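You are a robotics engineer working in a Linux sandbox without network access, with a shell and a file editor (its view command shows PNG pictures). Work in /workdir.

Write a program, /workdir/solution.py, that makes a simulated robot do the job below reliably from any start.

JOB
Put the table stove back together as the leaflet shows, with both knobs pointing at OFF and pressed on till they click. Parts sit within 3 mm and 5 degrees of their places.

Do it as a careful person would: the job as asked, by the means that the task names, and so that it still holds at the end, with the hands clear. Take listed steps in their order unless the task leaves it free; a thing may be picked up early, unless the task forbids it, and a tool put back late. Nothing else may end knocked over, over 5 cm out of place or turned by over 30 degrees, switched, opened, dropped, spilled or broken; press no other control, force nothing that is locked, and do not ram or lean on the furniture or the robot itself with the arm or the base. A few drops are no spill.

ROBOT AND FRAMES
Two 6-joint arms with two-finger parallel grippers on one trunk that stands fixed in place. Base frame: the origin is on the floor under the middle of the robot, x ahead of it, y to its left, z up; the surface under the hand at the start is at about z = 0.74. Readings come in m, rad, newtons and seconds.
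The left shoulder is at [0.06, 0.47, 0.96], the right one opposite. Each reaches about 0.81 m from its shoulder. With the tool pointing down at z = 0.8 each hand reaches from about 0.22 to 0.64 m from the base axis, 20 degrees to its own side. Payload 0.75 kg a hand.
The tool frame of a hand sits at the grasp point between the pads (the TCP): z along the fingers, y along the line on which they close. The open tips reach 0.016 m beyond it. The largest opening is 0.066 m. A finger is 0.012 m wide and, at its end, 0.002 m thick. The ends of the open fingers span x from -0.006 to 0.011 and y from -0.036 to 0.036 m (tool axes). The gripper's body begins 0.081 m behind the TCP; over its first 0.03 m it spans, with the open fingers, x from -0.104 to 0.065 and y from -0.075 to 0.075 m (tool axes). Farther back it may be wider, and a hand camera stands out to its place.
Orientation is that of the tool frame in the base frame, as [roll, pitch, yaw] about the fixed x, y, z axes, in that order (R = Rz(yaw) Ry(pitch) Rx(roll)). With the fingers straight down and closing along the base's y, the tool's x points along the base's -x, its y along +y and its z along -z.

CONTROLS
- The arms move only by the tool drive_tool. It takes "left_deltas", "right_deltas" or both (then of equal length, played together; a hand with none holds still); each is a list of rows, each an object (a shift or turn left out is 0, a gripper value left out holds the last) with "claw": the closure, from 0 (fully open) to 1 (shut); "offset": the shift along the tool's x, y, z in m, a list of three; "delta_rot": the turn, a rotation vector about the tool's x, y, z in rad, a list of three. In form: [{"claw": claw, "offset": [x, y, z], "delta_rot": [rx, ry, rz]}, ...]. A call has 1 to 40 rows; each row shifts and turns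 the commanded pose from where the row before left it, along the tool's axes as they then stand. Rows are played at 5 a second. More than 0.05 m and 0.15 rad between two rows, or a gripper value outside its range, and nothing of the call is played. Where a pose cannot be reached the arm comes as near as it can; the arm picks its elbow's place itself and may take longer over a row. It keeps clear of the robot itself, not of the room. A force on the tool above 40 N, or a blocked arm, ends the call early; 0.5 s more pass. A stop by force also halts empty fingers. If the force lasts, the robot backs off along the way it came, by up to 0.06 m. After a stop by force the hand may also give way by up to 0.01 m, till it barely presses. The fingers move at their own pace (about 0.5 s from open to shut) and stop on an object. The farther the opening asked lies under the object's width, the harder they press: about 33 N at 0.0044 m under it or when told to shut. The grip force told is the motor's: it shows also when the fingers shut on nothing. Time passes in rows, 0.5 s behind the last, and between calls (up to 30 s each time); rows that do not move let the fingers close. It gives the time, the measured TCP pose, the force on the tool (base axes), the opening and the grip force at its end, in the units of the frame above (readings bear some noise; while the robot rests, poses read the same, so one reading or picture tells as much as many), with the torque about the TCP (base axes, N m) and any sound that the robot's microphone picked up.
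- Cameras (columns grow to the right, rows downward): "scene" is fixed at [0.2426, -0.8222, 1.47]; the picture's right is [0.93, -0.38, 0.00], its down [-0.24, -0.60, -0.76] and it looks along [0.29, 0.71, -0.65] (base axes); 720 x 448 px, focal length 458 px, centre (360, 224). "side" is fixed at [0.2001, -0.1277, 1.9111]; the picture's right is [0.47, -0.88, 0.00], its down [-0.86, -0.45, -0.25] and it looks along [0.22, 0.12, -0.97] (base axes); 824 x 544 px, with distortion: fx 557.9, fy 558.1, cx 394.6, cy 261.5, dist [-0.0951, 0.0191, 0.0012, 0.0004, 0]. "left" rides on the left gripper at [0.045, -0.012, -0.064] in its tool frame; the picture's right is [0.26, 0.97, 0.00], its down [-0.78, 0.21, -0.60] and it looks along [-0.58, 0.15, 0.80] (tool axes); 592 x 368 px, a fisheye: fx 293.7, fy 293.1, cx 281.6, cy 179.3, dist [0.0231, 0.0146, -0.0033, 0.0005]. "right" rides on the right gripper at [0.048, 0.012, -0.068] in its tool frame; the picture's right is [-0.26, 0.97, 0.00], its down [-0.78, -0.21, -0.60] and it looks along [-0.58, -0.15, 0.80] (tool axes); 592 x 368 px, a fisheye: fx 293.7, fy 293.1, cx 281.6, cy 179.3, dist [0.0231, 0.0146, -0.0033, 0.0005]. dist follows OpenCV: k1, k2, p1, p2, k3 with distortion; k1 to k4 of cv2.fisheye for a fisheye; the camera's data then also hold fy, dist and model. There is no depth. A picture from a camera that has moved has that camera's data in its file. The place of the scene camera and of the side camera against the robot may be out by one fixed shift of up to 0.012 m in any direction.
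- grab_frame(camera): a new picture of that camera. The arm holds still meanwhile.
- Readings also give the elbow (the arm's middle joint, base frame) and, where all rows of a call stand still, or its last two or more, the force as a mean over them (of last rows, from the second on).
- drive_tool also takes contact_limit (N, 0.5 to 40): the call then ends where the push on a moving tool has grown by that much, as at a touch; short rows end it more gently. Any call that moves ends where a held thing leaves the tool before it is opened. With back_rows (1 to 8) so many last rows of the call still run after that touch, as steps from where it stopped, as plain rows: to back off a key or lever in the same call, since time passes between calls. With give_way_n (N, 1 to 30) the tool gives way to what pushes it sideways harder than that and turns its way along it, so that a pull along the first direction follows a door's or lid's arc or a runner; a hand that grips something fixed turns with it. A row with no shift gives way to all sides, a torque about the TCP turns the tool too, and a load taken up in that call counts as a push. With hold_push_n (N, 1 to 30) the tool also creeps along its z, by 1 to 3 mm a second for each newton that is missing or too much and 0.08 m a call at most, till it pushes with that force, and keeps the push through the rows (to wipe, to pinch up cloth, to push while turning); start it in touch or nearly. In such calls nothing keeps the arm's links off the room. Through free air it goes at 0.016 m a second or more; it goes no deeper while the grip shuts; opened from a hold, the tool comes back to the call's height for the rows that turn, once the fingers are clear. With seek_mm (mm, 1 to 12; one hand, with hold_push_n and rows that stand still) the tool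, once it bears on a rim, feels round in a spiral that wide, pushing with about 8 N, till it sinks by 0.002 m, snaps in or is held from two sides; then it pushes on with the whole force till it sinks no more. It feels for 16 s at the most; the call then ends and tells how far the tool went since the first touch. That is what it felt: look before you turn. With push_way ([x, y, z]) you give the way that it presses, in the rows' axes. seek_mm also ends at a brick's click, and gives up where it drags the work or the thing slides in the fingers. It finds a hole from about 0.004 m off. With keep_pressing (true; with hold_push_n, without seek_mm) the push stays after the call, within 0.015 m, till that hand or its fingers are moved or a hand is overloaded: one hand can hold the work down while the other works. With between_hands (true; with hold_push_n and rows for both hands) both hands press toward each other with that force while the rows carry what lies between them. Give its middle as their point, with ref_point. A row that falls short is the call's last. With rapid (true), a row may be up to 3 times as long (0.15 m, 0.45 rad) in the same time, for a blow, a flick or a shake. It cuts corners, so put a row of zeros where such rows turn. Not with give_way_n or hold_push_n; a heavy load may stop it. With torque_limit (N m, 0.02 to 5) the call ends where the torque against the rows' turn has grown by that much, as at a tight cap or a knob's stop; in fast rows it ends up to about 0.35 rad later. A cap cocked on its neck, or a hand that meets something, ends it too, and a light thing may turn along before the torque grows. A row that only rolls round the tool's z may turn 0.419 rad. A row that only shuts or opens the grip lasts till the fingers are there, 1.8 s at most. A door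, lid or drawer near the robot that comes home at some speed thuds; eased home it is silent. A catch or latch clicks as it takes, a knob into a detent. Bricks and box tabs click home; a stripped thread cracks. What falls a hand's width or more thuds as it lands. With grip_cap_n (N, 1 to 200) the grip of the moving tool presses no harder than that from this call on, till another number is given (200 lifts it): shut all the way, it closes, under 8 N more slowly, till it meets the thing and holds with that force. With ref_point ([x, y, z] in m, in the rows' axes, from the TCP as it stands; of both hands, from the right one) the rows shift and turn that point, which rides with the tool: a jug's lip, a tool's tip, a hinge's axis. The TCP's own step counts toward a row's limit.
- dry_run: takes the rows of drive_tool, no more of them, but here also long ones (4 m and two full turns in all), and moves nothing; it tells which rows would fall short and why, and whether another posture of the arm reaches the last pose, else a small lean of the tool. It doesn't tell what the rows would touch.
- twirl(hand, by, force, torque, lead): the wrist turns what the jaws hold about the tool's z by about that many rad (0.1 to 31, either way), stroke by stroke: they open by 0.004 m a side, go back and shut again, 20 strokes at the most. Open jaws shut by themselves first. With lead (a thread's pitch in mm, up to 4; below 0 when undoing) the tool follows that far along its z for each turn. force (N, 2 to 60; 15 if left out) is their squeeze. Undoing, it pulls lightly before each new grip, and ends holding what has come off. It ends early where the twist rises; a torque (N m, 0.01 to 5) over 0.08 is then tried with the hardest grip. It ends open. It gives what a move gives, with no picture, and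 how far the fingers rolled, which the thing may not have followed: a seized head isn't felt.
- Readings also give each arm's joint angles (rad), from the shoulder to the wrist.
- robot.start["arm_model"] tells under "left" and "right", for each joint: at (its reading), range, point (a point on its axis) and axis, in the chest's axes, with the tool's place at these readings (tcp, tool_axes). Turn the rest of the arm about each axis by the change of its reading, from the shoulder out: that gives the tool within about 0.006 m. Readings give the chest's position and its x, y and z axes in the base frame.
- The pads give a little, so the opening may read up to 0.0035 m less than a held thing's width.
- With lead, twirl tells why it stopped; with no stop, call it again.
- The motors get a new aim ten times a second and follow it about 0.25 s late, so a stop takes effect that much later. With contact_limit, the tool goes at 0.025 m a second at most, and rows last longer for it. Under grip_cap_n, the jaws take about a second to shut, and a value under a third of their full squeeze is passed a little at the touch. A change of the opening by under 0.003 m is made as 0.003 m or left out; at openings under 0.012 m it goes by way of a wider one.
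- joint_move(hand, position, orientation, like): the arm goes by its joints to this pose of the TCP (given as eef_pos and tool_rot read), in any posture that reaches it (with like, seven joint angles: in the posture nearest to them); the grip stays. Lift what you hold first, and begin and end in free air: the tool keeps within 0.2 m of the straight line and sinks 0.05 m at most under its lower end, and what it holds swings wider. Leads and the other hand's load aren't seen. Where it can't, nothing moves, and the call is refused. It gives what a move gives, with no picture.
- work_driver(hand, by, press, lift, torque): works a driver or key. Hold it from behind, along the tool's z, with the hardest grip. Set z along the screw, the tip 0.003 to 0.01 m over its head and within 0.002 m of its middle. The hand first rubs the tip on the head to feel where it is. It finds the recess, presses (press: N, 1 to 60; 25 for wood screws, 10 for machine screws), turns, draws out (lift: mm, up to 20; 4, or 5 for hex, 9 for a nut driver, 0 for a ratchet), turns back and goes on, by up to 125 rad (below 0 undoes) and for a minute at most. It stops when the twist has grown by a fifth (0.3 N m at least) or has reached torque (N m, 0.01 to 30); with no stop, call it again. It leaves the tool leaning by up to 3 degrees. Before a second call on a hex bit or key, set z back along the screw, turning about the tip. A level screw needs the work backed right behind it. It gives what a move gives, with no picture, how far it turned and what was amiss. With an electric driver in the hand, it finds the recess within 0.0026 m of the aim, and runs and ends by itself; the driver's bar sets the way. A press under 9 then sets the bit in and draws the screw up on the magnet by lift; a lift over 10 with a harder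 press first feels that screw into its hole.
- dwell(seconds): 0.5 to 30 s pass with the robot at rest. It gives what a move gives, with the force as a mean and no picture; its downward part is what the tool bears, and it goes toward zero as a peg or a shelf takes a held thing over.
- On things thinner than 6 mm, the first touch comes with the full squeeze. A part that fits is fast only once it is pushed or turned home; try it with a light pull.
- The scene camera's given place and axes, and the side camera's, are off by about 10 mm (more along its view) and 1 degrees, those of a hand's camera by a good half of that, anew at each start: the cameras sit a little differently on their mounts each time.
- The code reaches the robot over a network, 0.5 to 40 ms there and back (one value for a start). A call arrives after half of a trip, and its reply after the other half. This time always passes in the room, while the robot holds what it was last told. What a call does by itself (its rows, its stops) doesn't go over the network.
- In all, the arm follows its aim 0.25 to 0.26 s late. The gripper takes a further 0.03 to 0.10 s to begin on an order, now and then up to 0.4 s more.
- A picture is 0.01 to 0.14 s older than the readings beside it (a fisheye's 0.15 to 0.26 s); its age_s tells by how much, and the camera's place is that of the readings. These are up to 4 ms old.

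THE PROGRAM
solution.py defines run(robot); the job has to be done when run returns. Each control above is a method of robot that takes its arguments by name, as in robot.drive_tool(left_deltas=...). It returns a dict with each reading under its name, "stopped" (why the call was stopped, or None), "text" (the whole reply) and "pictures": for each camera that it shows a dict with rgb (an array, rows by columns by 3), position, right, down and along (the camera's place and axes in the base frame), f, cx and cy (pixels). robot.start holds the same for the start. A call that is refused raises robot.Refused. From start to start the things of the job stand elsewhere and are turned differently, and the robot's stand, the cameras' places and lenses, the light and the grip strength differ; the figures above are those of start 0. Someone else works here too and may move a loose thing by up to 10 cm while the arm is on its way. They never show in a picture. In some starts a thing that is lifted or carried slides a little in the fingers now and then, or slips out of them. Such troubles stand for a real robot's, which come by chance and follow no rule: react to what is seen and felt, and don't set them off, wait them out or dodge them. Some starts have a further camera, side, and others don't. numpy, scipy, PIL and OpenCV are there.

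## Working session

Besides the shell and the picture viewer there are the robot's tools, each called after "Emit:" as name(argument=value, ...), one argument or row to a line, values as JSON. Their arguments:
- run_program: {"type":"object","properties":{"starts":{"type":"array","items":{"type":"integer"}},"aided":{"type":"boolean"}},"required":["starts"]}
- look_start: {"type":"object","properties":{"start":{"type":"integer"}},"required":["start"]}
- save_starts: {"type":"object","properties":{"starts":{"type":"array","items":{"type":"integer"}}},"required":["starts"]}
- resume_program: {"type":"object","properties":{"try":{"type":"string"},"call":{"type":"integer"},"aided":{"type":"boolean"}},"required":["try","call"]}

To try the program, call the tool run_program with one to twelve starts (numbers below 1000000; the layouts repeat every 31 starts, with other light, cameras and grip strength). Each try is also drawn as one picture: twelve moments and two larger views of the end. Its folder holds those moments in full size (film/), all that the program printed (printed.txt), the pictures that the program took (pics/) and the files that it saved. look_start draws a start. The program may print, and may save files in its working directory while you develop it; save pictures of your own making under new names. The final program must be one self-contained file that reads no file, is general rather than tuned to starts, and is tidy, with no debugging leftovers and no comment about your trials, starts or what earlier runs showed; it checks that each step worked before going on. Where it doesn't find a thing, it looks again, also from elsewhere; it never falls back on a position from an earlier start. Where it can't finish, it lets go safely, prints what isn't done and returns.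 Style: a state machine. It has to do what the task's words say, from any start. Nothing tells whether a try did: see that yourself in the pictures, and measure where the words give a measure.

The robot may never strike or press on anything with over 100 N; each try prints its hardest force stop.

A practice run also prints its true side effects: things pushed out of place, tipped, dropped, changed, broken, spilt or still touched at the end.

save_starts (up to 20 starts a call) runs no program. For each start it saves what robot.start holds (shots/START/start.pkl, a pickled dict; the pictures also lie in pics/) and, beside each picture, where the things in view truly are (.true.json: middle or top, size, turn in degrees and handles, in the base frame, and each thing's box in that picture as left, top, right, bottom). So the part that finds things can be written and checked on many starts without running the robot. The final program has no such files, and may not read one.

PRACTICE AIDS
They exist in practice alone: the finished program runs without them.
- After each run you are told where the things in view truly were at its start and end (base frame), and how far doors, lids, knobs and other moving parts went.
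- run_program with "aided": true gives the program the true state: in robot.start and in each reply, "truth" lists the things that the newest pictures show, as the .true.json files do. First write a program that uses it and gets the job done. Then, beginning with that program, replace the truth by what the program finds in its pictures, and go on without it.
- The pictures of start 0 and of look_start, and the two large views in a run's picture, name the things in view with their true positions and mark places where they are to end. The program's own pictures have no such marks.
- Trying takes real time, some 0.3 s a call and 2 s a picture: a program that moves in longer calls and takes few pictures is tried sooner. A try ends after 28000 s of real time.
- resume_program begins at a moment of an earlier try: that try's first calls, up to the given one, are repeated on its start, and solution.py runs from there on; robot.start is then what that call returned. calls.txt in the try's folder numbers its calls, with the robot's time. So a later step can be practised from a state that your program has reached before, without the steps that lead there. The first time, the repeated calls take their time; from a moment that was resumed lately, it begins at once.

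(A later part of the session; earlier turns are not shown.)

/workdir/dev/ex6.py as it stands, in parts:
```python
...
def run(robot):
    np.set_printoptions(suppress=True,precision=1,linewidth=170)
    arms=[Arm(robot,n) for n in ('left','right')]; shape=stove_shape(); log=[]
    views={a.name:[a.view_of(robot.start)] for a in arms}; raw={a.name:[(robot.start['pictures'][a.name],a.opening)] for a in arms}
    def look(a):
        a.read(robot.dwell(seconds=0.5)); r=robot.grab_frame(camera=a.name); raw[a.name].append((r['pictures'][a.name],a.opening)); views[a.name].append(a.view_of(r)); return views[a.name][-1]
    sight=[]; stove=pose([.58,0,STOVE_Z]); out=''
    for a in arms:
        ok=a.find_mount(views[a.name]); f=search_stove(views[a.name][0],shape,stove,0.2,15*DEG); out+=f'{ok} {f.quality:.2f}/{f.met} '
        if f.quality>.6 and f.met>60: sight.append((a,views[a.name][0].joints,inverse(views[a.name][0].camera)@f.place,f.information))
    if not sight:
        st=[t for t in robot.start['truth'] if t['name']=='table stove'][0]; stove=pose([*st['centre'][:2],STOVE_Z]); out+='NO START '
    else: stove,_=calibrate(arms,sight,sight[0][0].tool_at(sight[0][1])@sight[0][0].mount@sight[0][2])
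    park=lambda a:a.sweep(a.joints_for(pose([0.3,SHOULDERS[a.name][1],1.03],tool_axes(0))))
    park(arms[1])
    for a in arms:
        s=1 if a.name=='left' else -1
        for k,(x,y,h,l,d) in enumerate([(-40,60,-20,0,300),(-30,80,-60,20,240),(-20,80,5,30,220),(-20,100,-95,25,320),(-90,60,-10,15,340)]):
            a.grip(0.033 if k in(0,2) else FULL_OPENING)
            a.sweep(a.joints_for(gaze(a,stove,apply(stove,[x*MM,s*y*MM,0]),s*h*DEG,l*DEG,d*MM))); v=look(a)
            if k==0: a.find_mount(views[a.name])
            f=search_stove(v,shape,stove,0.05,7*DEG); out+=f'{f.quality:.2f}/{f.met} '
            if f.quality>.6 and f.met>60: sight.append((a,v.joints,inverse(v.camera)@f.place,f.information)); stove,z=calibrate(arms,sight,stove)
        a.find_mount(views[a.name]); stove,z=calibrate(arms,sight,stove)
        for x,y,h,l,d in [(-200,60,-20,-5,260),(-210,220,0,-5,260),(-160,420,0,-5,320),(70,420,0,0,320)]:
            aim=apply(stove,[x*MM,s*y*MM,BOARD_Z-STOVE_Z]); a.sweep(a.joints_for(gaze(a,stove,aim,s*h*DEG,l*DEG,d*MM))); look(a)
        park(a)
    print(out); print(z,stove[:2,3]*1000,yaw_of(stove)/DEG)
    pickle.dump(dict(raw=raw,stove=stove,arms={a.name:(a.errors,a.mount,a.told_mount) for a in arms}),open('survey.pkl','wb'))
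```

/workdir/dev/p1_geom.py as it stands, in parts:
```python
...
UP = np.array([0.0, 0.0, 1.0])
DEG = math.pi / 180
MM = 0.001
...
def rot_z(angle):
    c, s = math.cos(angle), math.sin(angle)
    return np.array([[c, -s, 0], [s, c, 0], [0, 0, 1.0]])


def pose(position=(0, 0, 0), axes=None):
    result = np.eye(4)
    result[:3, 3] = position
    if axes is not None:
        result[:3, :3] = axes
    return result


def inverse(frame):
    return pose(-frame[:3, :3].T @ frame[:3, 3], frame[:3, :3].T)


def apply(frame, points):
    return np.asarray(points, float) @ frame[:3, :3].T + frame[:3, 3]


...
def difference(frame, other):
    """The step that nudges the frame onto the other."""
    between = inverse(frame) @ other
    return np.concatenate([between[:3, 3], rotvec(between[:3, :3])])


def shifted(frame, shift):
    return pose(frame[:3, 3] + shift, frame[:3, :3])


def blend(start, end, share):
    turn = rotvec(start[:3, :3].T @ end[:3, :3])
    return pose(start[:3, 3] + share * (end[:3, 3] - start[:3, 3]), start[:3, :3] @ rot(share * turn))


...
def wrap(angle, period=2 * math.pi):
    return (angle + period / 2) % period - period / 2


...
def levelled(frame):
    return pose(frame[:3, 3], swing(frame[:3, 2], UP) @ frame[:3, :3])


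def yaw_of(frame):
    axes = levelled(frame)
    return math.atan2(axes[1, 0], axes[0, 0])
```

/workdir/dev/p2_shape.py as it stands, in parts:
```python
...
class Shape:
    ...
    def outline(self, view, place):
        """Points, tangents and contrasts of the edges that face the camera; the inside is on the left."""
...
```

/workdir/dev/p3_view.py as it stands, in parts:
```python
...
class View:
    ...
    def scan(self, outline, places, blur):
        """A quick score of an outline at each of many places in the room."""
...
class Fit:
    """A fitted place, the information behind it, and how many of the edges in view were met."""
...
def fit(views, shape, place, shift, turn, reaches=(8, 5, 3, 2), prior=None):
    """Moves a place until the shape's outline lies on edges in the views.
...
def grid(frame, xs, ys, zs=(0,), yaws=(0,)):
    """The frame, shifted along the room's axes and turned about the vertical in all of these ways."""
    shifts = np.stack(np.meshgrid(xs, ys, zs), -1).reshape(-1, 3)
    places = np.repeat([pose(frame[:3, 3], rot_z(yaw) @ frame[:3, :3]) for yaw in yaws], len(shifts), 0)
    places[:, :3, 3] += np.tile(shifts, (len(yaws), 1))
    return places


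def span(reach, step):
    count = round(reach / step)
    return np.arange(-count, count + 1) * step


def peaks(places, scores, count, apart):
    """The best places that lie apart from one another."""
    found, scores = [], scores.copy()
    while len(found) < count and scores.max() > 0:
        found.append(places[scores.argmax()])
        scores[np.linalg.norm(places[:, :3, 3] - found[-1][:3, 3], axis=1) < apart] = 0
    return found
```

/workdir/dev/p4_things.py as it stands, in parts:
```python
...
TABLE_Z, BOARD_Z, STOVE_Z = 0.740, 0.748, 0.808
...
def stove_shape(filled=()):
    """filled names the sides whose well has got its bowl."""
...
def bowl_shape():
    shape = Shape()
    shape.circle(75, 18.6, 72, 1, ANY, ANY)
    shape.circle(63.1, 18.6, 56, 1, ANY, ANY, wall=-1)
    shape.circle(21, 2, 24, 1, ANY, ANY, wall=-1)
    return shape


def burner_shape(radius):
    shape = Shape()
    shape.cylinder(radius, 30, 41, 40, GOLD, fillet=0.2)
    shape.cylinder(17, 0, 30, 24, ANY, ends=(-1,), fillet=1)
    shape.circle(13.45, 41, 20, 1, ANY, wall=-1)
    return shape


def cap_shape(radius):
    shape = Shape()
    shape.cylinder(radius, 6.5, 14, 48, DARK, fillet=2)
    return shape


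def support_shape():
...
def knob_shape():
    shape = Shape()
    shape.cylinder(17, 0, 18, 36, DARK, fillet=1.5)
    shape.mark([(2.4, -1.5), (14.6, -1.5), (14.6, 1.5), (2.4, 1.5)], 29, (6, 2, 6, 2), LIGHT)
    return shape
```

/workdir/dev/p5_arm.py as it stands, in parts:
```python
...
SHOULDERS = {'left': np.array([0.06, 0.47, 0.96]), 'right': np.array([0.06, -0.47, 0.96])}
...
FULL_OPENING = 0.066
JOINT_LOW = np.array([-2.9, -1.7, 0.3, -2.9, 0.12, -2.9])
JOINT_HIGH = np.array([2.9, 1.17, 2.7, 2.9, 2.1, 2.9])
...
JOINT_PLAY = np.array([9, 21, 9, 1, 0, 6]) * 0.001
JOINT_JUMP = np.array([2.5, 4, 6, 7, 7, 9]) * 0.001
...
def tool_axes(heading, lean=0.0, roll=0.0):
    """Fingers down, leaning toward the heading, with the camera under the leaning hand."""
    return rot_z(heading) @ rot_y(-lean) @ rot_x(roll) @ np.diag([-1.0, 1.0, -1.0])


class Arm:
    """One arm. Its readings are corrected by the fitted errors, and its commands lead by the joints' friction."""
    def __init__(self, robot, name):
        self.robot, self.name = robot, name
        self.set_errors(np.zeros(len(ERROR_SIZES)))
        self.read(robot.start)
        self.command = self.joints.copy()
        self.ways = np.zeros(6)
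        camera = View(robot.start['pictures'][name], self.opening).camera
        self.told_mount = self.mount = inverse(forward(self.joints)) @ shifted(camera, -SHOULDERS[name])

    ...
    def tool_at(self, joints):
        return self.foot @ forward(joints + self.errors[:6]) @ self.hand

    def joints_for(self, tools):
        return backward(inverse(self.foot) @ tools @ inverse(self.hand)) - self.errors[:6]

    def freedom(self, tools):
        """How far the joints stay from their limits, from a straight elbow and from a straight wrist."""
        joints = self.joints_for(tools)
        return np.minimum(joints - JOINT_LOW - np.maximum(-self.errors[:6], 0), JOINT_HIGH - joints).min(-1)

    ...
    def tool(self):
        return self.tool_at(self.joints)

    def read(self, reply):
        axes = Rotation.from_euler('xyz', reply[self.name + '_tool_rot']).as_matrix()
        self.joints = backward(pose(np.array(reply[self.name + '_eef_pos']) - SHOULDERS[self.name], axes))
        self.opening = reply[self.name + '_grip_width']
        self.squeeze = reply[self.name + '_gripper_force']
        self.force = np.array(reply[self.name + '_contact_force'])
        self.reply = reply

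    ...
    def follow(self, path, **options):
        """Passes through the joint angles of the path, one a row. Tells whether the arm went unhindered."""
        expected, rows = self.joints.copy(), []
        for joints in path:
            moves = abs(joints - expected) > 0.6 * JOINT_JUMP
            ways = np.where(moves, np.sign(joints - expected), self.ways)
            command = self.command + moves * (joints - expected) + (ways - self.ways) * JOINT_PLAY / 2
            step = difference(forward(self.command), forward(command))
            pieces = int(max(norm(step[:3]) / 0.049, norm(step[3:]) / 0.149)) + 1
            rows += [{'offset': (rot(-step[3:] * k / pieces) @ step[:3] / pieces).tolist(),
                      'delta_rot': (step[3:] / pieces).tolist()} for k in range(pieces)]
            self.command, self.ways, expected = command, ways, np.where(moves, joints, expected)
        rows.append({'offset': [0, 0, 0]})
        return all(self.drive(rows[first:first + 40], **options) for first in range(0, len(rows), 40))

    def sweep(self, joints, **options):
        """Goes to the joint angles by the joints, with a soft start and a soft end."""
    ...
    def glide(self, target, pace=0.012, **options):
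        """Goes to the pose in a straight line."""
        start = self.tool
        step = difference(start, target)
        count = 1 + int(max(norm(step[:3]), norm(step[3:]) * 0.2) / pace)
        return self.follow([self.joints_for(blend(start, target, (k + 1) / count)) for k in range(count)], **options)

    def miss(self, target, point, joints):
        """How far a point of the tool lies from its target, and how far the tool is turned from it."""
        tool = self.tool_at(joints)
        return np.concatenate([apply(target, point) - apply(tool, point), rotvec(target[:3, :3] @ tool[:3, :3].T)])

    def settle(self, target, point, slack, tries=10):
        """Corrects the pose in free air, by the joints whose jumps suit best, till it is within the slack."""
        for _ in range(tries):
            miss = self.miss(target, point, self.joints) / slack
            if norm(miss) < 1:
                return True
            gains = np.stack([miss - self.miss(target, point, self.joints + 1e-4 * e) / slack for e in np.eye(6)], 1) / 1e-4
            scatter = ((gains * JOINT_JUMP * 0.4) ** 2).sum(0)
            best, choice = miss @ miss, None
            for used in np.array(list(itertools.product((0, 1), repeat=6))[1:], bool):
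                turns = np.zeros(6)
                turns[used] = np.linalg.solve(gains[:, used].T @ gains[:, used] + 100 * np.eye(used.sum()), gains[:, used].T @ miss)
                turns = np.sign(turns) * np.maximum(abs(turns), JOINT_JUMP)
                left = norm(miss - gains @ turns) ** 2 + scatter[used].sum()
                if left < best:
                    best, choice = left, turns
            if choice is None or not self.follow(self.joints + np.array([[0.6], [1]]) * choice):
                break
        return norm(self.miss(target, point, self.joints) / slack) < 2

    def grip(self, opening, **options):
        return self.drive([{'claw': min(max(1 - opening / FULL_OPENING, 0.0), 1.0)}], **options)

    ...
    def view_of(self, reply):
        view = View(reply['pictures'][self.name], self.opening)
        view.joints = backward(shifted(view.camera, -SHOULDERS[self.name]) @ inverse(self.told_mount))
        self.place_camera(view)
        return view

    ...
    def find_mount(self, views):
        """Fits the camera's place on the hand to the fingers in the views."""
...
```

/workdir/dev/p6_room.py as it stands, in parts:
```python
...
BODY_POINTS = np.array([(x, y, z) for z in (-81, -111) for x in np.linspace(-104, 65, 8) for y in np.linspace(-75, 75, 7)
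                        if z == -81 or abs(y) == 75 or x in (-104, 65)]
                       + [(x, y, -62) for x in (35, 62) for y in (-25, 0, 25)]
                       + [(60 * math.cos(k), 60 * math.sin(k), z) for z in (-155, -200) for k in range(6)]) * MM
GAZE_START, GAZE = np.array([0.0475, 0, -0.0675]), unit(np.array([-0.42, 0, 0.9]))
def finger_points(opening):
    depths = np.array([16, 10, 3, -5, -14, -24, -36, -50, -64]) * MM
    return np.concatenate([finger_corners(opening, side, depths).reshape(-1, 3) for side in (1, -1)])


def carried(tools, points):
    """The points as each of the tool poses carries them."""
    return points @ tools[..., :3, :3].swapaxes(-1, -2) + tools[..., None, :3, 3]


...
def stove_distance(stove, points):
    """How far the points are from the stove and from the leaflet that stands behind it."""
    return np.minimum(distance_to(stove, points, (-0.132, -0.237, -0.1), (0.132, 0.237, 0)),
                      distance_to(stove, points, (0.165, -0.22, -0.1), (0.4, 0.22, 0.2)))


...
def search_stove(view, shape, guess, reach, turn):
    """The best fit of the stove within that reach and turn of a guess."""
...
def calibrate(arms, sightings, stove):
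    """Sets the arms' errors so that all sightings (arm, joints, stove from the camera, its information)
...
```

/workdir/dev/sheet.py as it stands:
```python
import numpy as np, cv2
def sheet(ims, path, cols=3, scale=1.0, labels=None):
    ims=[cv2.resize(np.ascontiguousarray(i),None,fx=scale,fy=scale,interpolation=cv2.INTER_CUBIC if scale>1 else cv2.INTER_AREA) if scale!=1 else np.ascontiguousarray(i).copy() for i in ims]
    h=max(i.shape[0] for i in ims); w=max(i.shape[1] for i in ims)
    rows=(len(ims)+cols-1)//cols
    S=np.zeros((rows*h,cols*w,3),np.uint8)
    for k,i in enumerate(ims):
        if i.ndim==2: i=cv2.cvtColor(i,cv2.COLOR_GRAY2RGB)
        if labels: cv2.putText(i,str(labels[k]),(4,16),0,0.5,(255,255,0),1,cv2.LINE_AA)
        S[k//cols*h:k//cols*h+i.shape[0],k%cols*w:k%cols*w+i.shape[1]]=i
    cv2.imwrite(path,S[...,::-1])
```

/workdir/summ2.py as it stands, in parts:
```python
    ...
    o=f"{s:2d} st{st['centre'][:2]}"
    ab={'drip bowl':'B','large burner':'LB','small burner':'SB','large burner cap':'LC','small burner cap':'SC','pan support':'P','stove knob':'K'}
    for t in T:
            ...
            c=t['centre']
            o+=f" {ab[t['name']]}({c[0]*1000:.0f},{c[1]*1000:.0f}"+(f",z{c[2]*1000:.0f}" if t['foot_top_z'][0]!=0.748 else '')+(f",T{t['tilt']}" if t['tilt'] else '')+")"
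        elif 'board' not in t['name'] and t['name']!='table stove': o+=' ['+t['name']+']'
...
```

```bash
cd /workdir/dev; cat > ex7.py <<'E'
import pickle,time
PAD=np.array([4.3,0,12])*MM
def grasp_at(point,heading,lean,roll=0.):
    axes=tool_axes(heading,lean,roll); return pose(np.array(point)*MM-axes@PAD,axes)
def gaze(arm,stove,aim,heading,lean,distance):
    opts=[(h,l,d) for h in span(60*DEG,10*DEG) for l in np.arange(-10,61,5)*DEG for d in (0,.03,.06)]
    T=[]
    for h,l,d in opts:
        axes=tool_axes(heading+h,l); T.append(pose(aim-axes@(GAZE_START+(distance+d)*GAZE),axes))
    T=np.array(T); o=np.array(opts)
    P=carried(T,np.vstack([BODY_POINTS,finger_points(FULL_OPENING)]))
    room=np.minimum(stove_distance(stove,P).min(1),P[...,2].min(1)-0.82)
    cost=abs(o[:,0])+2*abs(o[:,1]-lean)+5*o[:,2]+20*np.maximum(0.2-arm.freedom(T),0)+200*np.maximum(0.04-room,0)
    return T[cost.argmin()]
SL=np.array([.9,.9,1.5,25,25,30])*.001
class X:
  def __init__(s,robot):
    np.set_printoptions(suppress=True,precision=1,linewidth=170)
    s.robot=robot; s.arms=arms=[Arm(robot,n) for n in ('left','right')]; shape=stove_shape(); s.log=[]
    views={a.name:[a.view_of(robot.start)] for a in arms}; sight=[]; stove=pose([.58,0,STOVE_Z])
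    for a in arms:
        a.find_mount(views[a.name]); f=search_stove(views[a.name][0],shape,stove,0.2,15*DEG)
        if f.quality>.6 and f.met>60: sight.append((a,views[a.name][0].joints,inverse(views[a.name][0].camera)@f.place,f.information))
    stove,_=calibrate(arms,sight,sight[0][0].tool_at(sight[0][1])@sight[0][0].mount@sight[0][2])
    s.park(arms[1])
    for a in arms:
        g=1 if a.name=='left' else -1
        for k,(x,y,h,l,d) in enumerate([(-40,60,-20,0,300),(-30,80,-60,20,240),(-20,80,5,30,220),(-20,100,-95,25,320),(-90,60,-10,15,340)]):
            a.grip(0.033 if k in(0,2) else FULL_OPENING)
            a.sweep(a.joints_for(gaze(a,stove,apply(stove,[x*MM,g*y*MM,0]),g*h*DEG,l*DEG,d*MM))); v=a.look(); views[a.name].append(v)
            if k==0: a.find_mount(views[a.name])
            f=search_stove(v,shape,stove,0.05,7*DEG)
            if f.quality>.6 and f.met>60: sight.append((a,v.joints,inverse(v.camera)@f.place,f.information)); stove,z=calibrate(arms,sight,stove)
        a.find_mount(views[a.name]); stove,z=calibrate(arms,sight,stove); s.park(a)
    s.stove=stove; s.T=robot.start['truth']
    st=[t for t in s.T if t['name']=='table stove'][0]; s.W=stove@inverse(pose([*st['centre'][:2],STOVE_Z]))
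  def park(s,a): a.sweep(a.joints_for(pose([0.3,SHOULDERS[a.name][1],1.03],tool_axes(0))))
  def truth(s,name,side):
    t=max((t for t in s.T if t['name']==name),key=lambda t:side*t['centre'][1]); return s.W@pose([*t['centre'][:2],t['foot_top_z'][0]],rot_z((t['yaw']+90)*DEG))
  def look(s,a,tag):
    a.read(s.robot.dwell(seconds=0.5)); r=s.robot.grab_frame(camera=a.name); v=a.view_of(r); s.log.append(dict(tag=tag,pic=r['pictures'][a.name],opening=a.opening,camera=v.camera,mount=a.mount,stove=s.stove)); return v
  def refit(s,v,shape,P,tag,reach=.008,turn=(.03,.03,.1)):
    G=grid(P,span(reach,.001),span(reach,.001),span(.004,.002)); st=peaks(G,v.scan(shape.outline(v,P),G,1.5),3,.003)
    f=max((fit([v],shape,p,.005,np.array(turn),(6,4,3,2,2),P) for p in st),key=lambda f:f.met,default=Fit(P)); s.log[-1].update(place=f.place)
    print('  ',tag,f'q{f.quality:.2f}/{f.met}',difference(P,f.place)*1000); return f
  def pick(s,a,shape,P,G,opening,tag):
    a.grip(opening); T=P@G; back=pose([0,0,-.05])
    a.sweep(a.joints_for(shifted(T@back,.08*UP))); a.glide(T@back)
    P=s.refit(s.look(a,tag+' pre'),shape,P,'pre').place; T=P@G
    a.glide(T@pose([0,0,-.022])); a.settle(T@pose([0,0,-.022]),PAD,SL); a.glide(T,.005); a.settle(T,PAD,SL*1.3,4); m=a.miss(T,PAD,a.joints)*1000
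    a.grip(0); w=a.opening; f0=a.force; G=inverse(P)@a.tool
    a.glide(shifted(a.tool,.06*UP),.008); print(tag,'miss',m,'w',w,a.opening,a.squeeze,a.force-f0)
    v=s.look(a,tag+' held'); f=s.refit(v,shape,a.tool@inverse(G),'held',.004,(.1,.1,.1))
    return inverse(f.place)@a.tool if f.quality>.5 else G
  def show(s,a,tag):
    b=s.arms[1-s.arms.index(a)]; g=1 if a.name=='left' else -1
    a.glide(pose([*a.tool[:2,3],.93],a.tool[:3,:3])); T=pose([.36,0,.98],tool_axes(-g*60*DEG,60*DEG)); a.sweep(a.joints_for(T))
    b.sweep(b.joints_for(gaze(b,s.stove,apply(T,[0,0,.025]),g*75*DEG,50*DEG,.15))); s.look(b,tag+' under'); s.park(b)
  def put(s,a,shape,S,G,z0,z1,opening,tag):
    T=S@G; H=shifted(T,(z0+25)*MM*UP); 
    if a.tool[2,3]<.9: a.glide(pose([*a.tool[:2,3],.93],a.tool[:3,:3]))
    a.sweep(a.joints_for(shifted(H,.04*UP))); a.glide(H); v=s.look(a,tag+' hover'); f=s.refit(v,shape,a.tool@inverse(G),'hover',.003,(.05,.05,.05))
    if f.quality>.5: G=inverse(f.place)@a.tool
    T=S@G; pt=inverse(G)[:3,3]; a.glide(shifted(T,z0*MM*UP),.006); a.settle(shifted(T,z0*MM*UP),pt,SL); o=''
    for z in np.arange(z0-3,z1-.1,-3):
        a.glide(shifted(T,z*MM*UP),.002); p=apply(inverse(S)@a.tool,pt)*1000; o+=f' {z:.0f}:({p[0]:.1f},{p[1]:.1f},{p[2]:.1f})F{a.force[2]:.0f}'
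        if 'click' in a.reply['text']: o+=' CLICK'; print(a.reply['text'])
        if p[2]-z>(5 if 'knob' not in tag else 12): break
    print(tag,o); s.look(a,tag+' down'); 
    a.glide(shifted(a.tool,.002*UP)); P=a.tool@inverse(G); a.grip(opening); a.glide(shifted(a.tool,.02*UP),.005); a.glide(a.tool@pose([0,0,-.05])); f=s.refit(s.look(a,tag+' after'),shape,levelled(P),'after',.006); print('   in seat',difference(S,f.place)*1000)
    a.glide(shifted(a.tool,.03*UP))
def at(P,h): return pose(P[:3,3],rot_z(h*DEG))
def run(robot):
  x=X(robot); L,R=x.arms
  try:
    well=apply(x.stove,[.0252,-.1224,0]); 
    sh=bowl_shape(); G=x.pick(R,sh,at(x.truth('drip bowl',-1),20),grasp_at((0,-69,18.8),0,5*DEG),.03,'bowl')
    x.put(R,sh,pose(well,rot_z(45*DEG)),G,6,-27,.024,'bowl')
    sh=burner_shape(29); G=x.pick(R,sh,at(x.truth('large burner',-1),0),grasp_at((0,0,35),0,10*DEG),.066,'burner'); x.show(R,'burner')
    x.put(R,sh,pose(well,rot_z(35*DEG)),G,8,-36,.066,'burner')
    sh=cap_shape(29); G=x.pick(R,sh,at(x.truth('large burner cap',-1),20),grasp_at((0,0,11),0,10*DEG),.066,'cap'); x.show(R,'cap')
    x.put(R,sh,pose(well,rot_z(35*DEG)),G,30,0,.066,'cap')
    sh=support_shape(); P=x.truth('pan support',-1); P=at(P,wrap(yaw_of(P),math.pi/2)/DEG); G=x.pick(R,sh,P,grasp_at((-46,0,33),0,10*DEG),.024,'support')
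    x.put(R,sh,pose(well,rot_z(yaw_of(x.stove)+45*DEG)),G,18,-9,.018,'support')
    sh=knob_shape(); G=x.pick(R,sh,x.truth('stove knob',-1),grasp_at((0,0,23.5),0,5*DEG),.026,'knob'); x.show(R,'knob')
    x.put(R,sh,x.stove@pose([-.0968,-.0331,0]),G,19,-9,.022,'knob')
  finally: pickle.dump(x.log,open('log.pkl','wb'))
E
./mk.sh p1_geom.py p2_shape.py p3_view.py p4_things.py p5_arm.py p6_room.py ex7.py
```

```text
(no output)
```

Emit:
run_program(
  starts=[0],
  aided=true,
)

```text
start 0: the program ran to its end; ended at 518 s after 296 calls; force stops 1, the hardest at 48 N; side effects: none; picture: runs/012_start0/film.png
truly, at the start (base frame, m): table stove middle [0.51, 0.0, 0.782], turned -90.0 degrees; drip bowl middle [0.347, 0.428, 0.757], turned 95.0 degrees; pan support middle [0.583, 0.419, 0.767], turned 115.0 degrees; small burner middle [0.328, 0.196, 0.768], turned -175.0 degrees; small burner cap middle [0.281, 0.108, 0.755], turned -98.0 degrees; drip bowl middle [0.37, -0.421, 0.757], turned 103.0 degrees; pan support middle [0.645, -0.341, 0.767], turned -179.0 degrees; large burner middle [0.308, -0.199, 0.768], turned -23.0 degrees; large burner cap middle [0.315, -0.09, 0.755], turned -90.0 degrees; stove knob middle [0.315, 0.031, 0.762], turned -125.0 degrees; stove knob middle [0.315, -0.031, 0.762], turned -55.0 degrees; narrow white board middle [0.315, 0.0, 0.744], turned -90.0 degrees; long grey board middle [0.488, -0.358, 0.744], turned -90.0 degrees
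truly, at the end (base frame, m): table stove middle [0.51, 0.0, 0.782], turned -90.0 degrees; drip bowl middle [0.347, 0.428, 0.757], turned 95.0 degrees; pan support middle [0.583, 0.419, 0.767], turned 115.0 degrees; small burner middle [0.328, 0.202, 0.768], turned -176.0 degrees; small burner cap middle [0.281, 0.114, 0.755], turned -98.0 degrees; drip bowl middle [0.387, -0.431, 0.757], turned 90.0 degrees; pan support middle [0.536, -0.121, 0.827], turned -136.0 degrees; large burner middle [0.268, -0.216, 0.765], turned 90.0 degrees; large burner cap middle [0.536, -0.122, 0.816], turned -75.0 degrees; stove knob middle [0.314, 0.037, 0.762], turned -126.0 degrees; stove knob middle [0.414, -0.033, 0.824], turned -90.0 degrees; narrow white board middle [0.314, 0.006, 0.744], turned -90.0 degrees; long white board middle [0.462, 0.403, 0.744], turned -97.0 degrees; white cake box right front ear middle [0.361, 0.649, 0.741], turned to -0.0 degrees (shut 90.0, open 0.0); stove leaflet middle [0.775, 0.024, 0.873], turned -87.0 degrees; long grey board middle [0.488, -0.358, 0.744], turned -90.0 degrees
truly, parts that move: white cake box right front ear turns from 90 (shut) to 0 (open) degrees: -0 at the start, -0 to -0 on the way, -0 at the end; white cake box right side turns from 90 (shut) to 0 (open) degrees: -0 at the start, -0 to -0 on the way, -0 at the end; white cake box inner wall turns from 90 (shut) to 0 (open) degrees: -0 at the start, -0 to -0 on the way, -0 at the end
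 -0.8 -7.6]
   held q0.51/22 [  -4.    -4.8    0.7 -135.4  -47.4    0.2]
   hover q0.24/11 [ -2.5   4.5  -3.  -15.9  25.6  -0. ]
bowl  3:(-407.8,113.5,-40.0)F-3 0:(-302.4,110.9,-21.8)F2 -3:(18.2,120.4,26.9)F-2
   after q0.20/10 [-2.8  1.  -1.9 -7.4 -7.9  0. ]
   in seat [  15.9  121.7   22.4   -7.9   -7.3 -148.4]
   pre q0.11/6 [-5.5 -8.7 -0.8 12.2 -9.7 -0. ]
burner miss [-0.4  0.3  0.3  0.1 -1.5  1.6] w 0.0 0.0 25.0 [-2.6 -4.3 -0.6]
   held q0.15/5 [  1.4  -2.7  -0.5  -5.1 -12.7   0.1]
   hover q0.07/3 [-4.5 -1.2 -1.7  2.5 17.8 -0.1]
burner  5:(1.2,-0.0,6.9)F-0 2:(0.9,0.3,0.7)F2 -1:(0.8,0.4,0.5)F2 -4:(0.3,0.1,-2.4)F3 -7:(-0.2,-0.4,-5.5)F3 -10:(-0.8,0.5,-10.3)F3 -13:(-2.8,0.1,-14.1)F1 -16:(2.2,0.0,-16.4)F2 -19:(1.6,-0.2,-17.6)F2 -22:(0.6,-0.4,-20.2)F2 -25:(-3.0,-1.2,-25.4)F1 -28:(0.7,-0.6,-26.7)F2 -31:(2.4,-0.5,-27.8)F6 -34:(2.5,-0.6,-28.0)F11
   after q0.07/4 [-3.2  0.6 -1.6 -0.8 -5.7 -0. ]
   in seat [ -1.   -0.  -29.3  -0.8  -5.7  -0.4]
   pre q0.85/44 [-0.3  6.2 -0.3 -1.9  2.9 -0. ]
cap miss [-0.4  0.5  1.5  1.1 -4.3 -3.9] w 0.0568 0.0568 32.3 [-2.1 -1.1 -6.3]
   held q0.85/35 [  1.    0.2  -0.4 -13.3 -24.1  -0. ]
   hover q0.72/29 [-0.1  0.3  0.5 26.8 39.9  0. ]
cap  27:(-0.5,0.9,27.2)F0 24:(-0.4,1.2,26.8)F2 21:(-1.5,0.3,19.2)F1 18:(0.2,0.1,17.6)F1 15:(0.8,-2.4,16.5)F1 12:(0.5,-1.7,11.8)F1 9:(0.4,0.2,9.9)F2 6:(-1.1,0.2,5.5)F2 3:(-2.3,0.1,0.9)F0 0:(-0.0,0.5,0.8)F0
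   after q0.29/15 [ 1.5 -1.4 -3.6 -4.2  0.7 -0. ]
   in seat [ 1.9 -1.1 -2.6 -4.2  0.7 -1.8]
   pre q0.79/92 [-0.3 -0.5  1.7 -2.4  1.2  9. ]
support miss [-0.3  0.6  1.1  6.1  2.7 -1.1] w 0.0046 0.0046 33.4 [ 4.5  2.4 -7.2]
   held q0.83/60 [-0.1 -1.2 -0.2 -6.  -1.  -1.1]
   hover q0.82/58 [-0.6  0.2  0.1  5.  -1.6  7. ]
support  15:(-1.3,-0.5,13.8)F-0 12:(1.1,-0.9,13.0)F-0 9:(0.2,-0.6,11.0)F1 6:(-0.9,-0.4,6.4)F1 3:(-1.3,0.5,2.6)F-1 0:(0.8,0.3,2.0)F2 -3:(0.6,0.3,1.5)F9 -6:(0.9,0.0,1.4)F16
   after q0.72/84 [-0.5 -0.1 -0.6 -1.9 -1.7 -5. ]
   in seat [ 0.7 -0.2  1.3 -1.9 -1.7 -8.5]
   pre q0.80/51 [  2.    5.5  -0.3  -3.8  -0.7 -17.5]
knob miss [ -0.6  -2.4  -2.   -9.8   3.9 -10.1] w 0.0079 0.0079 33.0 [  0.6   1.2 -14.2]
   held q0.83/40 [ 5.7  2.1  0.2 13.3 23.4 -5.2]
   hover q0.92/44 [-0.6 -0.3 -0.1 -3.9  7.1 -2.5]
knob  16:(0.2,-0.4,16.5)F2 13:(-0.1,-0.9,14.6)F3 10:(-0.5,-0.4,9.3)F2 7:(0.2,-0.0,8.3)F3 4:(0.2,-0.1,5.8)F3 1:(0.3,-0.2,2.7)F5 -2:(0.4,0.1,2.4)F10 -5:(0.1,0.2,1.5)F16 -8:(0.2,0.5,1.4)F22
   after q0.84/54 [-0.1 -0.3  0.8 -0.  -3.3 -0.7]
   in seat [ 0.   0.2  2.2 -0.  -3.3 -2. ]
```

```bash
cd /workdir/dev; head -8 ../runs/012_start0/printed.txt; grep -n -i "stop\|click\|slip\|thud" ../runs/012_start0/calls.txt | head; python - <<'E'
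import pickle,numpy as np
from sheet import sheet
L=pickle.load(open('../runs/012_start0/log.pkl','rb'))
print([l['tag'] for l in L])
I=[l for l in L if l['tag'] in('bowl pre','bowl held','bowl hover','burner pre','cap held','cap under','cap hover','support held','support down','knob held','knob under','knob after')]
sheet([l['pic']['rgb'] for l in I],'../pics/z.png',3,1,[l['tag'] for l in I])
E
```

```text
   pre q0.85/58 [-1.  -0.5  0.3  6.4 -7.9 -0.4]
bowl miss [ 0.1  0.2 -0.5 -6.3  2.4  2.2] w 0.0 0.0 25.5 [-3.7 -0.8 -7.6]
   held q0.51/22 [  -4.    -4.8    0.7 -135.4  -47.4    0.2]
   hover q0.24/11 [ -2.5   4.5  -3.  -15.9  25.6  -0. ]
bowl  3:(-407.8,113.5,-40.0)F-3 0:(-302.4,110.9,-21.8)F2 -3:(18.2,120.4,26.9)F-2
   after q0.20/10 [-2.8  1.  -1.9 -7.4 -7.9  0. ]
   in seat [  15.9  121.7   22.4   -7.9   -7.3 -148.4]
   pre q0.11/6 [-5.5 -8.7 -0.8 12.2 -9.7 -0. ]
['bowl pre', 'bowl held', 'bowl hover', 'bowl down', 'bowl after', 'burner pre', 'burner held', 'burner under', 'burner hover', 'burner down', 'burner after', 'cap pre', 'cap held', 'cap under', 'cap hover', 'cap down', 'cap after', 'support pre', 'support held', 'support hover', 'support down', 'support after', 'knob pre', 'knob held', 'knob under', 'knob hover', 'knob down', 'knob after']
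```

View /workdir/pics/z.png

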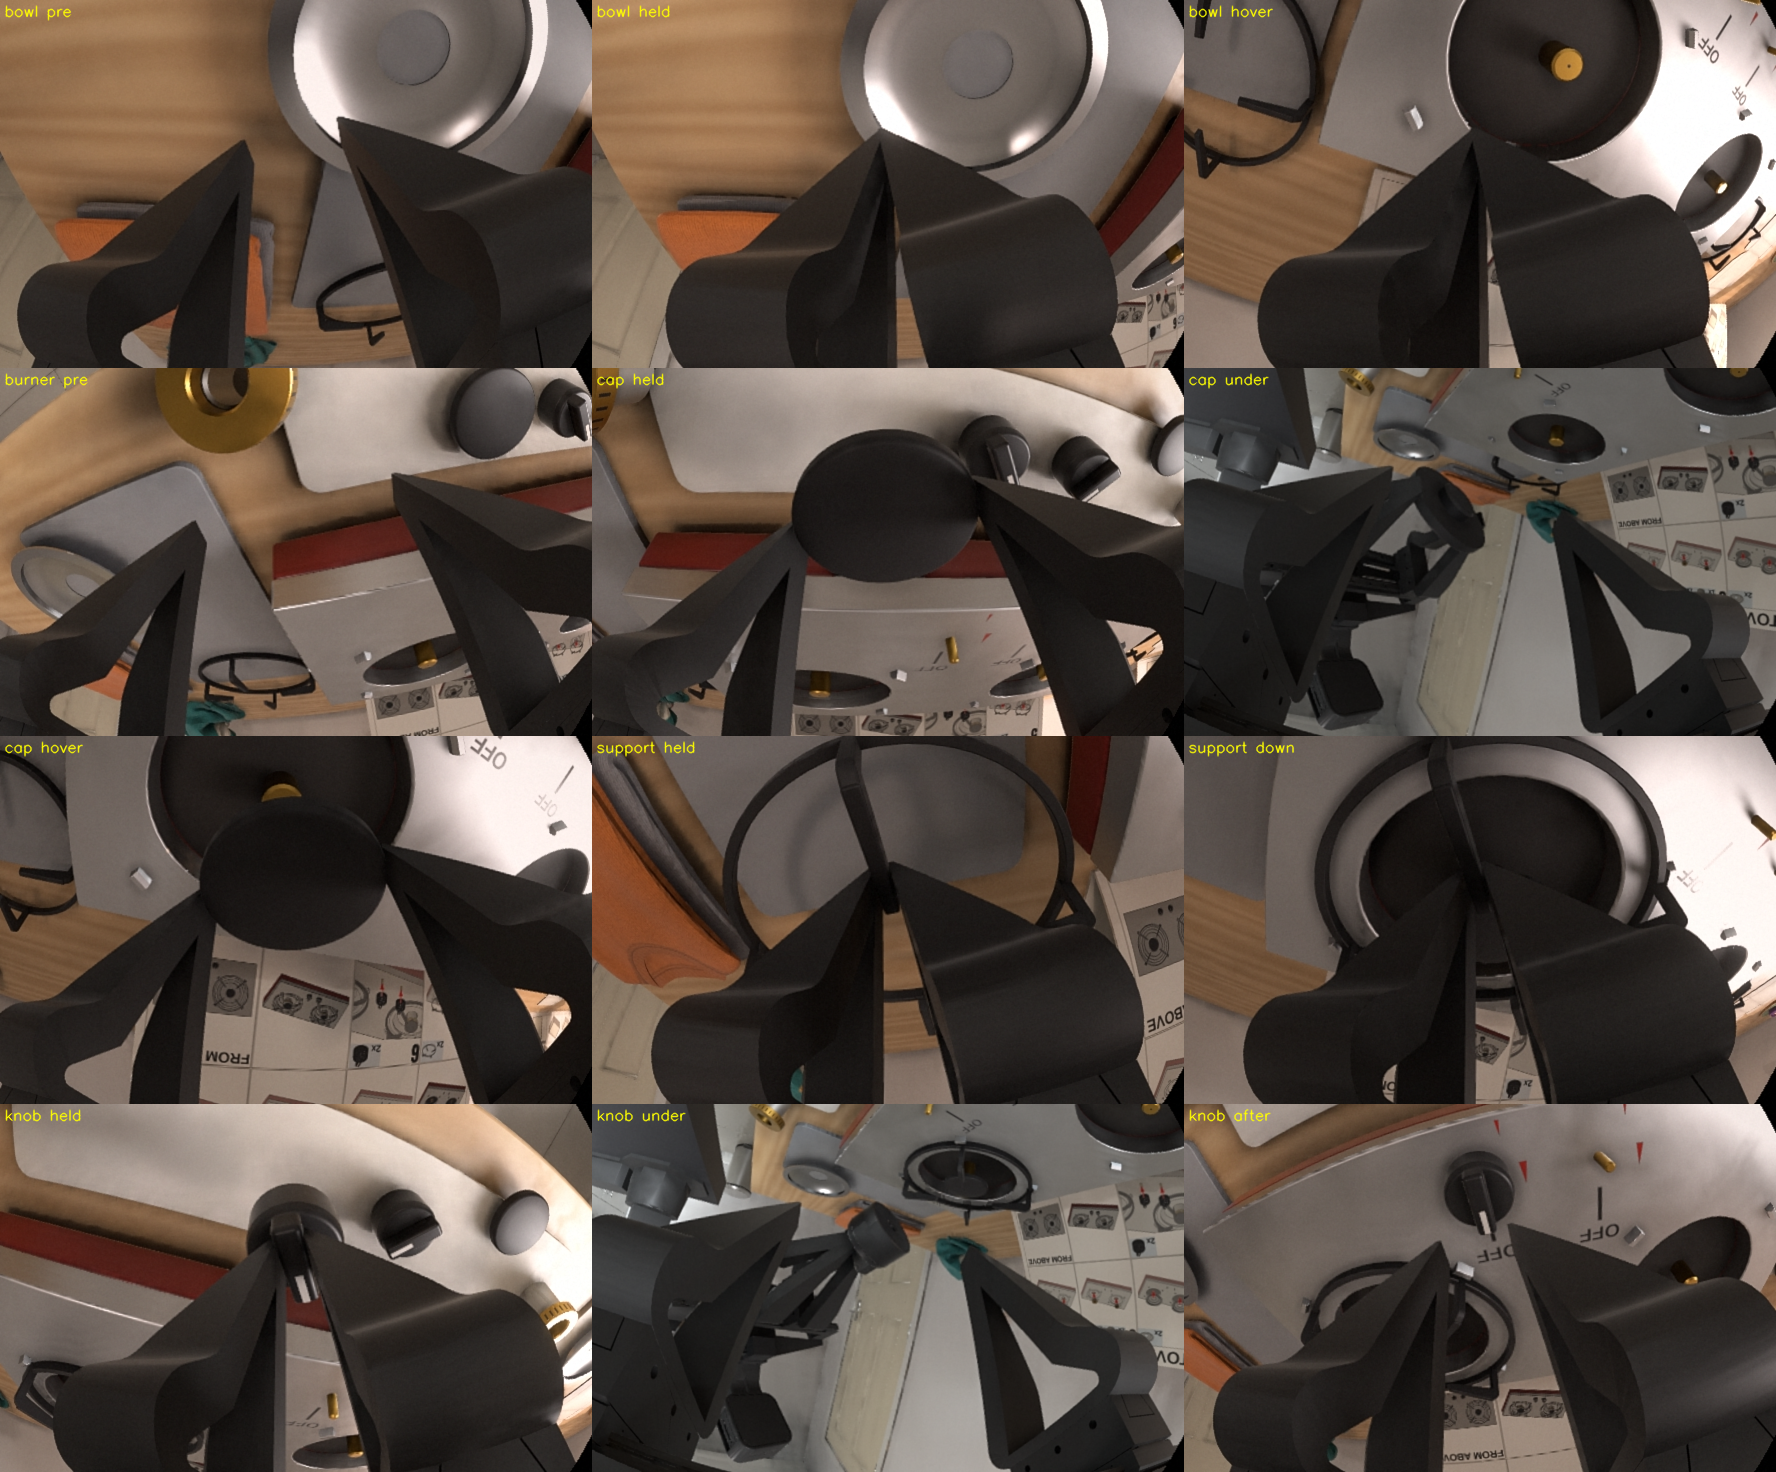

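```bash
cd /workdir/dev
python - <<'E'
s=open('p5_arm.py').read()
s=s.replace('''            command = self.command + moves * (joints - expected) + (ways - self.ways) * JOINT_PLAY / 2
''','''            command = self.command + moves * (joints - expected) + (ways - self.ways) * JOINT_PLAY / 2
            command = np.clip(command, JOINT_LOW - 0.07, JOINT_HIGH + 0.03)
''')
s=s.replace('''        return self.follow([self.joints_for(blend(start, target, (k + 1) / count)) for k in range(count)], **options)
''','''        tools = np.array([blend(start, target, (k + 1) / count) for k in range(count)])
        return self.freedom(tools).min() > -0.07 and self.follow(self.joints_for(tools), **options)
''')
s=s.replace("turns = np.sign(turns) * np.maximum(abs(turns), JOINT_JUMP)","turns = np.sign(turns) * np.clip(abs(turns), JOINT_JUMP, 0.05)")
open('p5_arm.py','w').write(s)
s=open('ex7.py').read()
open('x0.py','w').write(s[:s.index('def run(robot)')])
E
cat > ex8.py <<'E'
def run(robot):
  x=X(robot); L,R=x.arms
  try:
    sh=bowl_shape(); P=x.truth('drip bowl',1); a,b=L,R
    for n,(r,z,roll,op) in enumerate([(69,18.8,0,.03),(69,16,0,.03),(66,15,-25,.034),(68,19,15,.03),(48,11.5,20,.066)]):
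        P=at(P,-20); G=grasp_at((0,-r,z),0,0,roll*DEG); T=P@G; back=pose([0,0,-.05]); a.grip(op)
        a.sweep(a.joints_for(shifted(T@back,.08*UP))); P=x.refit(x.look(a,f'{n} pre'),sh,P,'pre',.03).place; P=at(P,-20); P[2,3]=BOARD_Z; T=P@G
        b.sweep(b.joints_for(pose(apply(P,[0,0,0])*[1,1,0]+[0,0,0],None)@pose([-.0,-.3,.93],tool_axes(75*DEG,50*DEG)))) if n==-1 else 0
        a.glide(T@back); a.glide(T@pose([0,0,-.022])); a.settle(T@pose([0,0,-.022]),PAD,SL); a.glide(T,.005); a.settle(T,PAD,SL*1.3,4); print(n,'miss',a.miss(T,PAD,a.joints)*1000,a.force)
        x.look(a,f'{n} down')
        for w in ((.016,.011,.006) if op<.05 else (.06,.055,.05)):
            a.grip(w); print('    ',w,a.opening,a.squeeze,a.miss(T,PAD,a.joints)[:3]*1000,a.force); x.look(a,f'{n} {w}')
        a.grip(0); print('    shut',a.opening,a.squeeze); U=a.tool; a.glide(shifted(U,.02*UP),.005); print('    up',a.opening,a.squeeze); x.look(a,f'{n} up')
        a.glide(shifted(U,.001*UP),.005); a.grip(op); a.glide(a.tool@back)
    print(a.reply['text'])
  finally: pickle.dump(x.log,open('log.pkl','wb'))
E
./mk.sh p1_geom.py p2_shape.py p3_view.py p4_things.py p5_arm.py p6_room.py x0.py ex8.py
```

```text
(no output)
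```

Emit:
run_program(
  starts=[1],
  aided=true,
)

```text
start 1: the program ran to its end; ended at 240 s after 184 calls; force stops 1, the hardest at 42 N; side effects: none; picture: runs/013_start1/film.png
truly, at the start (base frame, m): table stove middle [0.56, 0.0, 0.782], turned -90.0 degrees; drip bowl middle [0.364, 0.4, 0.757], turned -98.0 degrees; pan support middle [0.641, 0.361, 0.767], turned 2.0 degrees; small burner middle [0.325, 0.242, 0.76], turned 127.0 degrees; small burner cap middle [0.348, 0.137, 0.755], turned -19.0 degrees; drip bowl middle [0.41, -0.365, 0.757], turned -90.0 degrees; pan support middle [0.642, -0.352, 0.767], turned -91.0 degrees; large burner middle [0.391, -0.234, 0.763], turned -135.0 degrees; large burner cap middle [0.371, -0.086, 0.755], turned -89.0 degrees; stove knob middle [0.368, 0.035, 0.762], turned -124.0 degrees; stove knob middle [0.37, -0.027, 0.762], turned -54.0 degrees; narrow white board middle [0.369, 0.004, 0.744], turned -89.0 degrees; long grey board middle [0.51, -0.365, 0.744], turned -90.0 degrees; long white board middle [0.508, 0.381, 0.744], turned -88.0 degrees
truly, at the end (base frame, m): table stove middle [0.56, 0.0, 0.782], turned -90.0 degrees; drip bowl middle [0.365, 0.41, 0.757], turned -95.0 degrees; pan support middle [0.641, 0.361, 0.767], turned 2.0 degrees; small burner middle [0.325, 0.242, 0.76], turned 127.0 degrees; small burner cap middle [0.348, 0.137, 0.755], turned -19.0 degrees; drip bowl middle [0.41, -0.365, 0.757], turned -90.0 degrees; pan support middle [0.642, -0.352, 0.767], turned -91.0 degrees; large burner middle [0.391, -0.234, 0.763], turned -135.0 degrees; large burner cap middle [0.371, -0.086, 0.755], turned -89.0 degrees; stove knob middle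 [0.368, 0.035, 0.762], turned -124.0 degrees; stove knob middle [0.37, -0.027, 0.762], turned -54.0 degrees; long white board middle [0.509, 0.381, 0.744], turned -88.0 degrees; white cake box right front ear middle [0.411, 0.65, 0.741], turned to -0.0 degrees (shut 90.0, open 0.0); narrow white board middle [0.369, 0.004, 0.744], turned -89.0 degrees; long grey board middle [0.51, -0.365, 0.744], turned -90.0 degrees; white cake box right side middle [0.518, 0.65, 0.741], turned to -0.0 degrees (shut 90.0, open 0.0)
truly, parts that move: white cake box right side turns from 90 (shut) to 0 (open) degrees: -0 at the start, -0 to -0 on the way, -0 at the end; white cake box right front ear turns from 90 (shut) to 0 (open) degrees: -0 at the start, -0 to -0 on the way, -0 at the end; white cake box inner wall turns from 90 (shut) to 0 (open) degrees: -0 at the start, -0 to -0 on the way, -0 at the end
   pre q0.98/102 [-1.1  0.5 -0.4  7.2 -5.3 -0.3]
0 miss [ 0.   0.4 -0.7  0.6  0.3  5.1] [-1.2  0.6  3.1]
     0.016 0.016 0.0 [-0.4  0.2 -0.2] [-2.1  1.2  4.2]
     0.011 0.0128 8.2 [-0.5  0.5 -0.6] [0.3 2.2 5.1]
     0.006 0.0099 18.3 [-0.5  1.7 -1.3] [-0.6  1.4  4.7]
    shut 0.0099 18.1
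    up 0.0 23.0
   pre q0.96/99 [-2.8 12.1  0.2  6.7 -5.2 -0.3]
1 miss [-0.3 -0.3 -0.4 -0.1  0.3 -5.9] [ 1.  -1.1  3. ]
     0.016 0.0147 29.0 [-0.9 -0.8 -0.6] [-1.6  0.6  6.6]
     0.011 0.015 17.8 [-1.  -0.7 -0.6] [-2.5 -1.6  7.9]
     0.006 0.0144 29.5 [-1.4 -0.6 -0.8] [ 1.9 -1.5  9.8]
    shut 0.0144 29.4
    up 0.0096 29.0
   pre q0.98/97 [ -0.    6.7  -0.3  -0.8 -17.6  -0.7]
2 miss [-0.6 -0.7 -0.5 -1.1  5.3  1.2] [1.2 2.2 4.1]
     0.016 0.0214 16.6 [-0.3 -0.2 -0.8] [0.9 1.2 7.2]
     0.011 0.0115 0.6 [-0.5  0.3 -1.4] [1.7 1.3 5.5]
     0.006 0.0074 1.5 [ 0.2  0.8 -1.1] [-2.8  0.2  4. ]
    shut 0.0 21.6
    up 0.0 21.3
   pre q0.94/101 [  0.2 -23.1  -0.4   7.3  -2.   -0.2]
3 miss [-0.5  0.1 -1.7  7.1  2.9  2.4] [ 0.9 -1.5  3.8]
     0.016 0.016 0.0 [ 1.3 -1.9 -0.4] [-2.9  1.1  2.4]
     0.011 0.0112 0.3 [ 1.1 -2.2 -0.4] [-1.8  0.   1.9]
     0.006 0.0099 17.5 [ 1.  -2.6 -0.4] [-1.7  0.7  1.9]
    shut 0.0096 29.2
    up 0.0093 28.4
   pre q0.87/102 [ 0.5  1.6 -0.   5.5 -3.6 -0.1]
4 miss [-1.1  1.9 -4.2 -3.  12.1  5.6] [-0.5 -0.7  7.1]
     0.06 0.0598 0.1 [-1.3  2.9 -4. ] [-1.7  1.3  2.9]
     0.055 0.055 0.1 [-1.7  2.7 -4.1] [-0.8  1.5  1.5]
     0.05 0.0499 0.0 [-1.2  2.3 -4.2] [-2.8  0.3  2.5]
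    shut 0.0122 29.4
    up 0.0096 28.4
time: 239.9
left_eef_pos: [0.3331, 0.3251, 0.818]
left_tool_rot: [2.819, 0.047, 2.85]
left_contact_force: [-0.9, 0.9, -5.7]
left_moment: [-0.08, -0.13, 0.01]
left_grip_width: 0.0659
left_gripper_force: 0.0
left_joint angles: [0.689, 0.234, 0.0, 2.213, -0.433, 0.831, 0.723]
left_elbow: [0.158, 0.389, 1.2378]
right_eef_pos: [0.3006, -0.4788, 1.03]
right_tool_rot: [-3.082, 0.015, -3.072]
right_contact_force: [1.3, -0.2, -0.1]
right_moment: [-0.01, -0.04, 0.02]
right_grip_width: 0.0659
right_gripper_force: 0.0
right_joint angles: [0.012, -0.4, 0.0, 2.072, -0.059, 1.452, -0.051]
right_elbow: [-0.0018, -0.4709, 1.2601]
left joints allow a turn about the tool's z of: [3.665, -2.269]
chest position: [-0.0001, -0.0002, 0.96]
chest axes: [[1.0, 0.0, 0.0], [0.0, 1.0, 0.0], [0.0, 0.0, 1.0]]
stops so far: 1, the hardest at 42 N
```

```bash
cd /workdir/dev; R=$(ls -d ../runs/*|tail -1); head -24 $R/printed.txt; python - <<E
import pickle,numpy as np
from sheet import sheet
L=pickle.load(open('$R/log.pkl','rb'))
I=[l for l in L if 'pre' not in l['tag']]
sheet([l['pic']['rgb'][:230,130:470] for l in I],'../pics/z.png',5,1,[l['tag'] for l in I])
E
```

```text
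   pre q0.98/102 [-1.1  0.5 -0.4  7.2 -5.3 -0.3]
0 miss [ 0.   0.4 -0.7  0.6  0.3  5.1] [-1.2  0.6  3.1]
     0.016 0.016 0.0 [-0.4  0.2 -0.2] [-2.1  1.2  4.2]
     0.011 0.0128 8.2 [-0.5  0.5 -0.6] [0.3 2.2 5.1]
     0.006 0.0099 18.3 [-0.5  1.7 -1.3] [-0.6  1.4  4.7]
    shut 0.0099 18.1
    up 0.0 23.0
   pre q0.96/99 [-2.8 12.1  0.2  6.7 -5.2 -0.3]
1 miss [-0.3 -0.3 -0.4 -0.1  0.3 -5.9] [ 1.  -1.1  3. ]
     0.016 0.0147 29.0 [-0.9 -0.8 -0.6] [-1.6  0.6  6.6]
     0.011 0.015 17.8 [-1.  -0.7 -0.6] [-2.5 -1.6  7.9]
     0.006 0.0144 29.5 [-1.4 -0.6 -0.8] [ 1.9 -1.5  9.8]
    shut 0.0144 29.4
    up 0.0096 29.0
   pre q0.98/97 [ -0.    6.7  -0.3  -0.8 -17.6  -0.7]
2 miss [-0.6 -0.7 -0.5 -1.1  5.3  1.2] [1.2 2.2 4.1]
     0.016 0.0214 16.6 [-0.3 -0.2 -0.8] [0.9 1.2 7.2]
     0.011 0.0115 0.6 [-0.5  0.3 -1.4] [1.7 1.3 5.5]
     0.006 0.0074 1.5 [ 0.2  0.8 -1.1] [-2.8  0.2  4. ]
    shut 0.0 21.6
    up 0.0 21.3
   pre q0.94/101 [  0.2 -23.1  -0.4   7.3  -2.   -0.2]
3 miss [-0.5  0.1 -1.7  7.1  2.9  2.4] [ 0.9 -1.5  3.8]
     0.016 0.016 0.0 [ 1.3 -1.9 -0.4] [-2.9  1.1  2.4]
```

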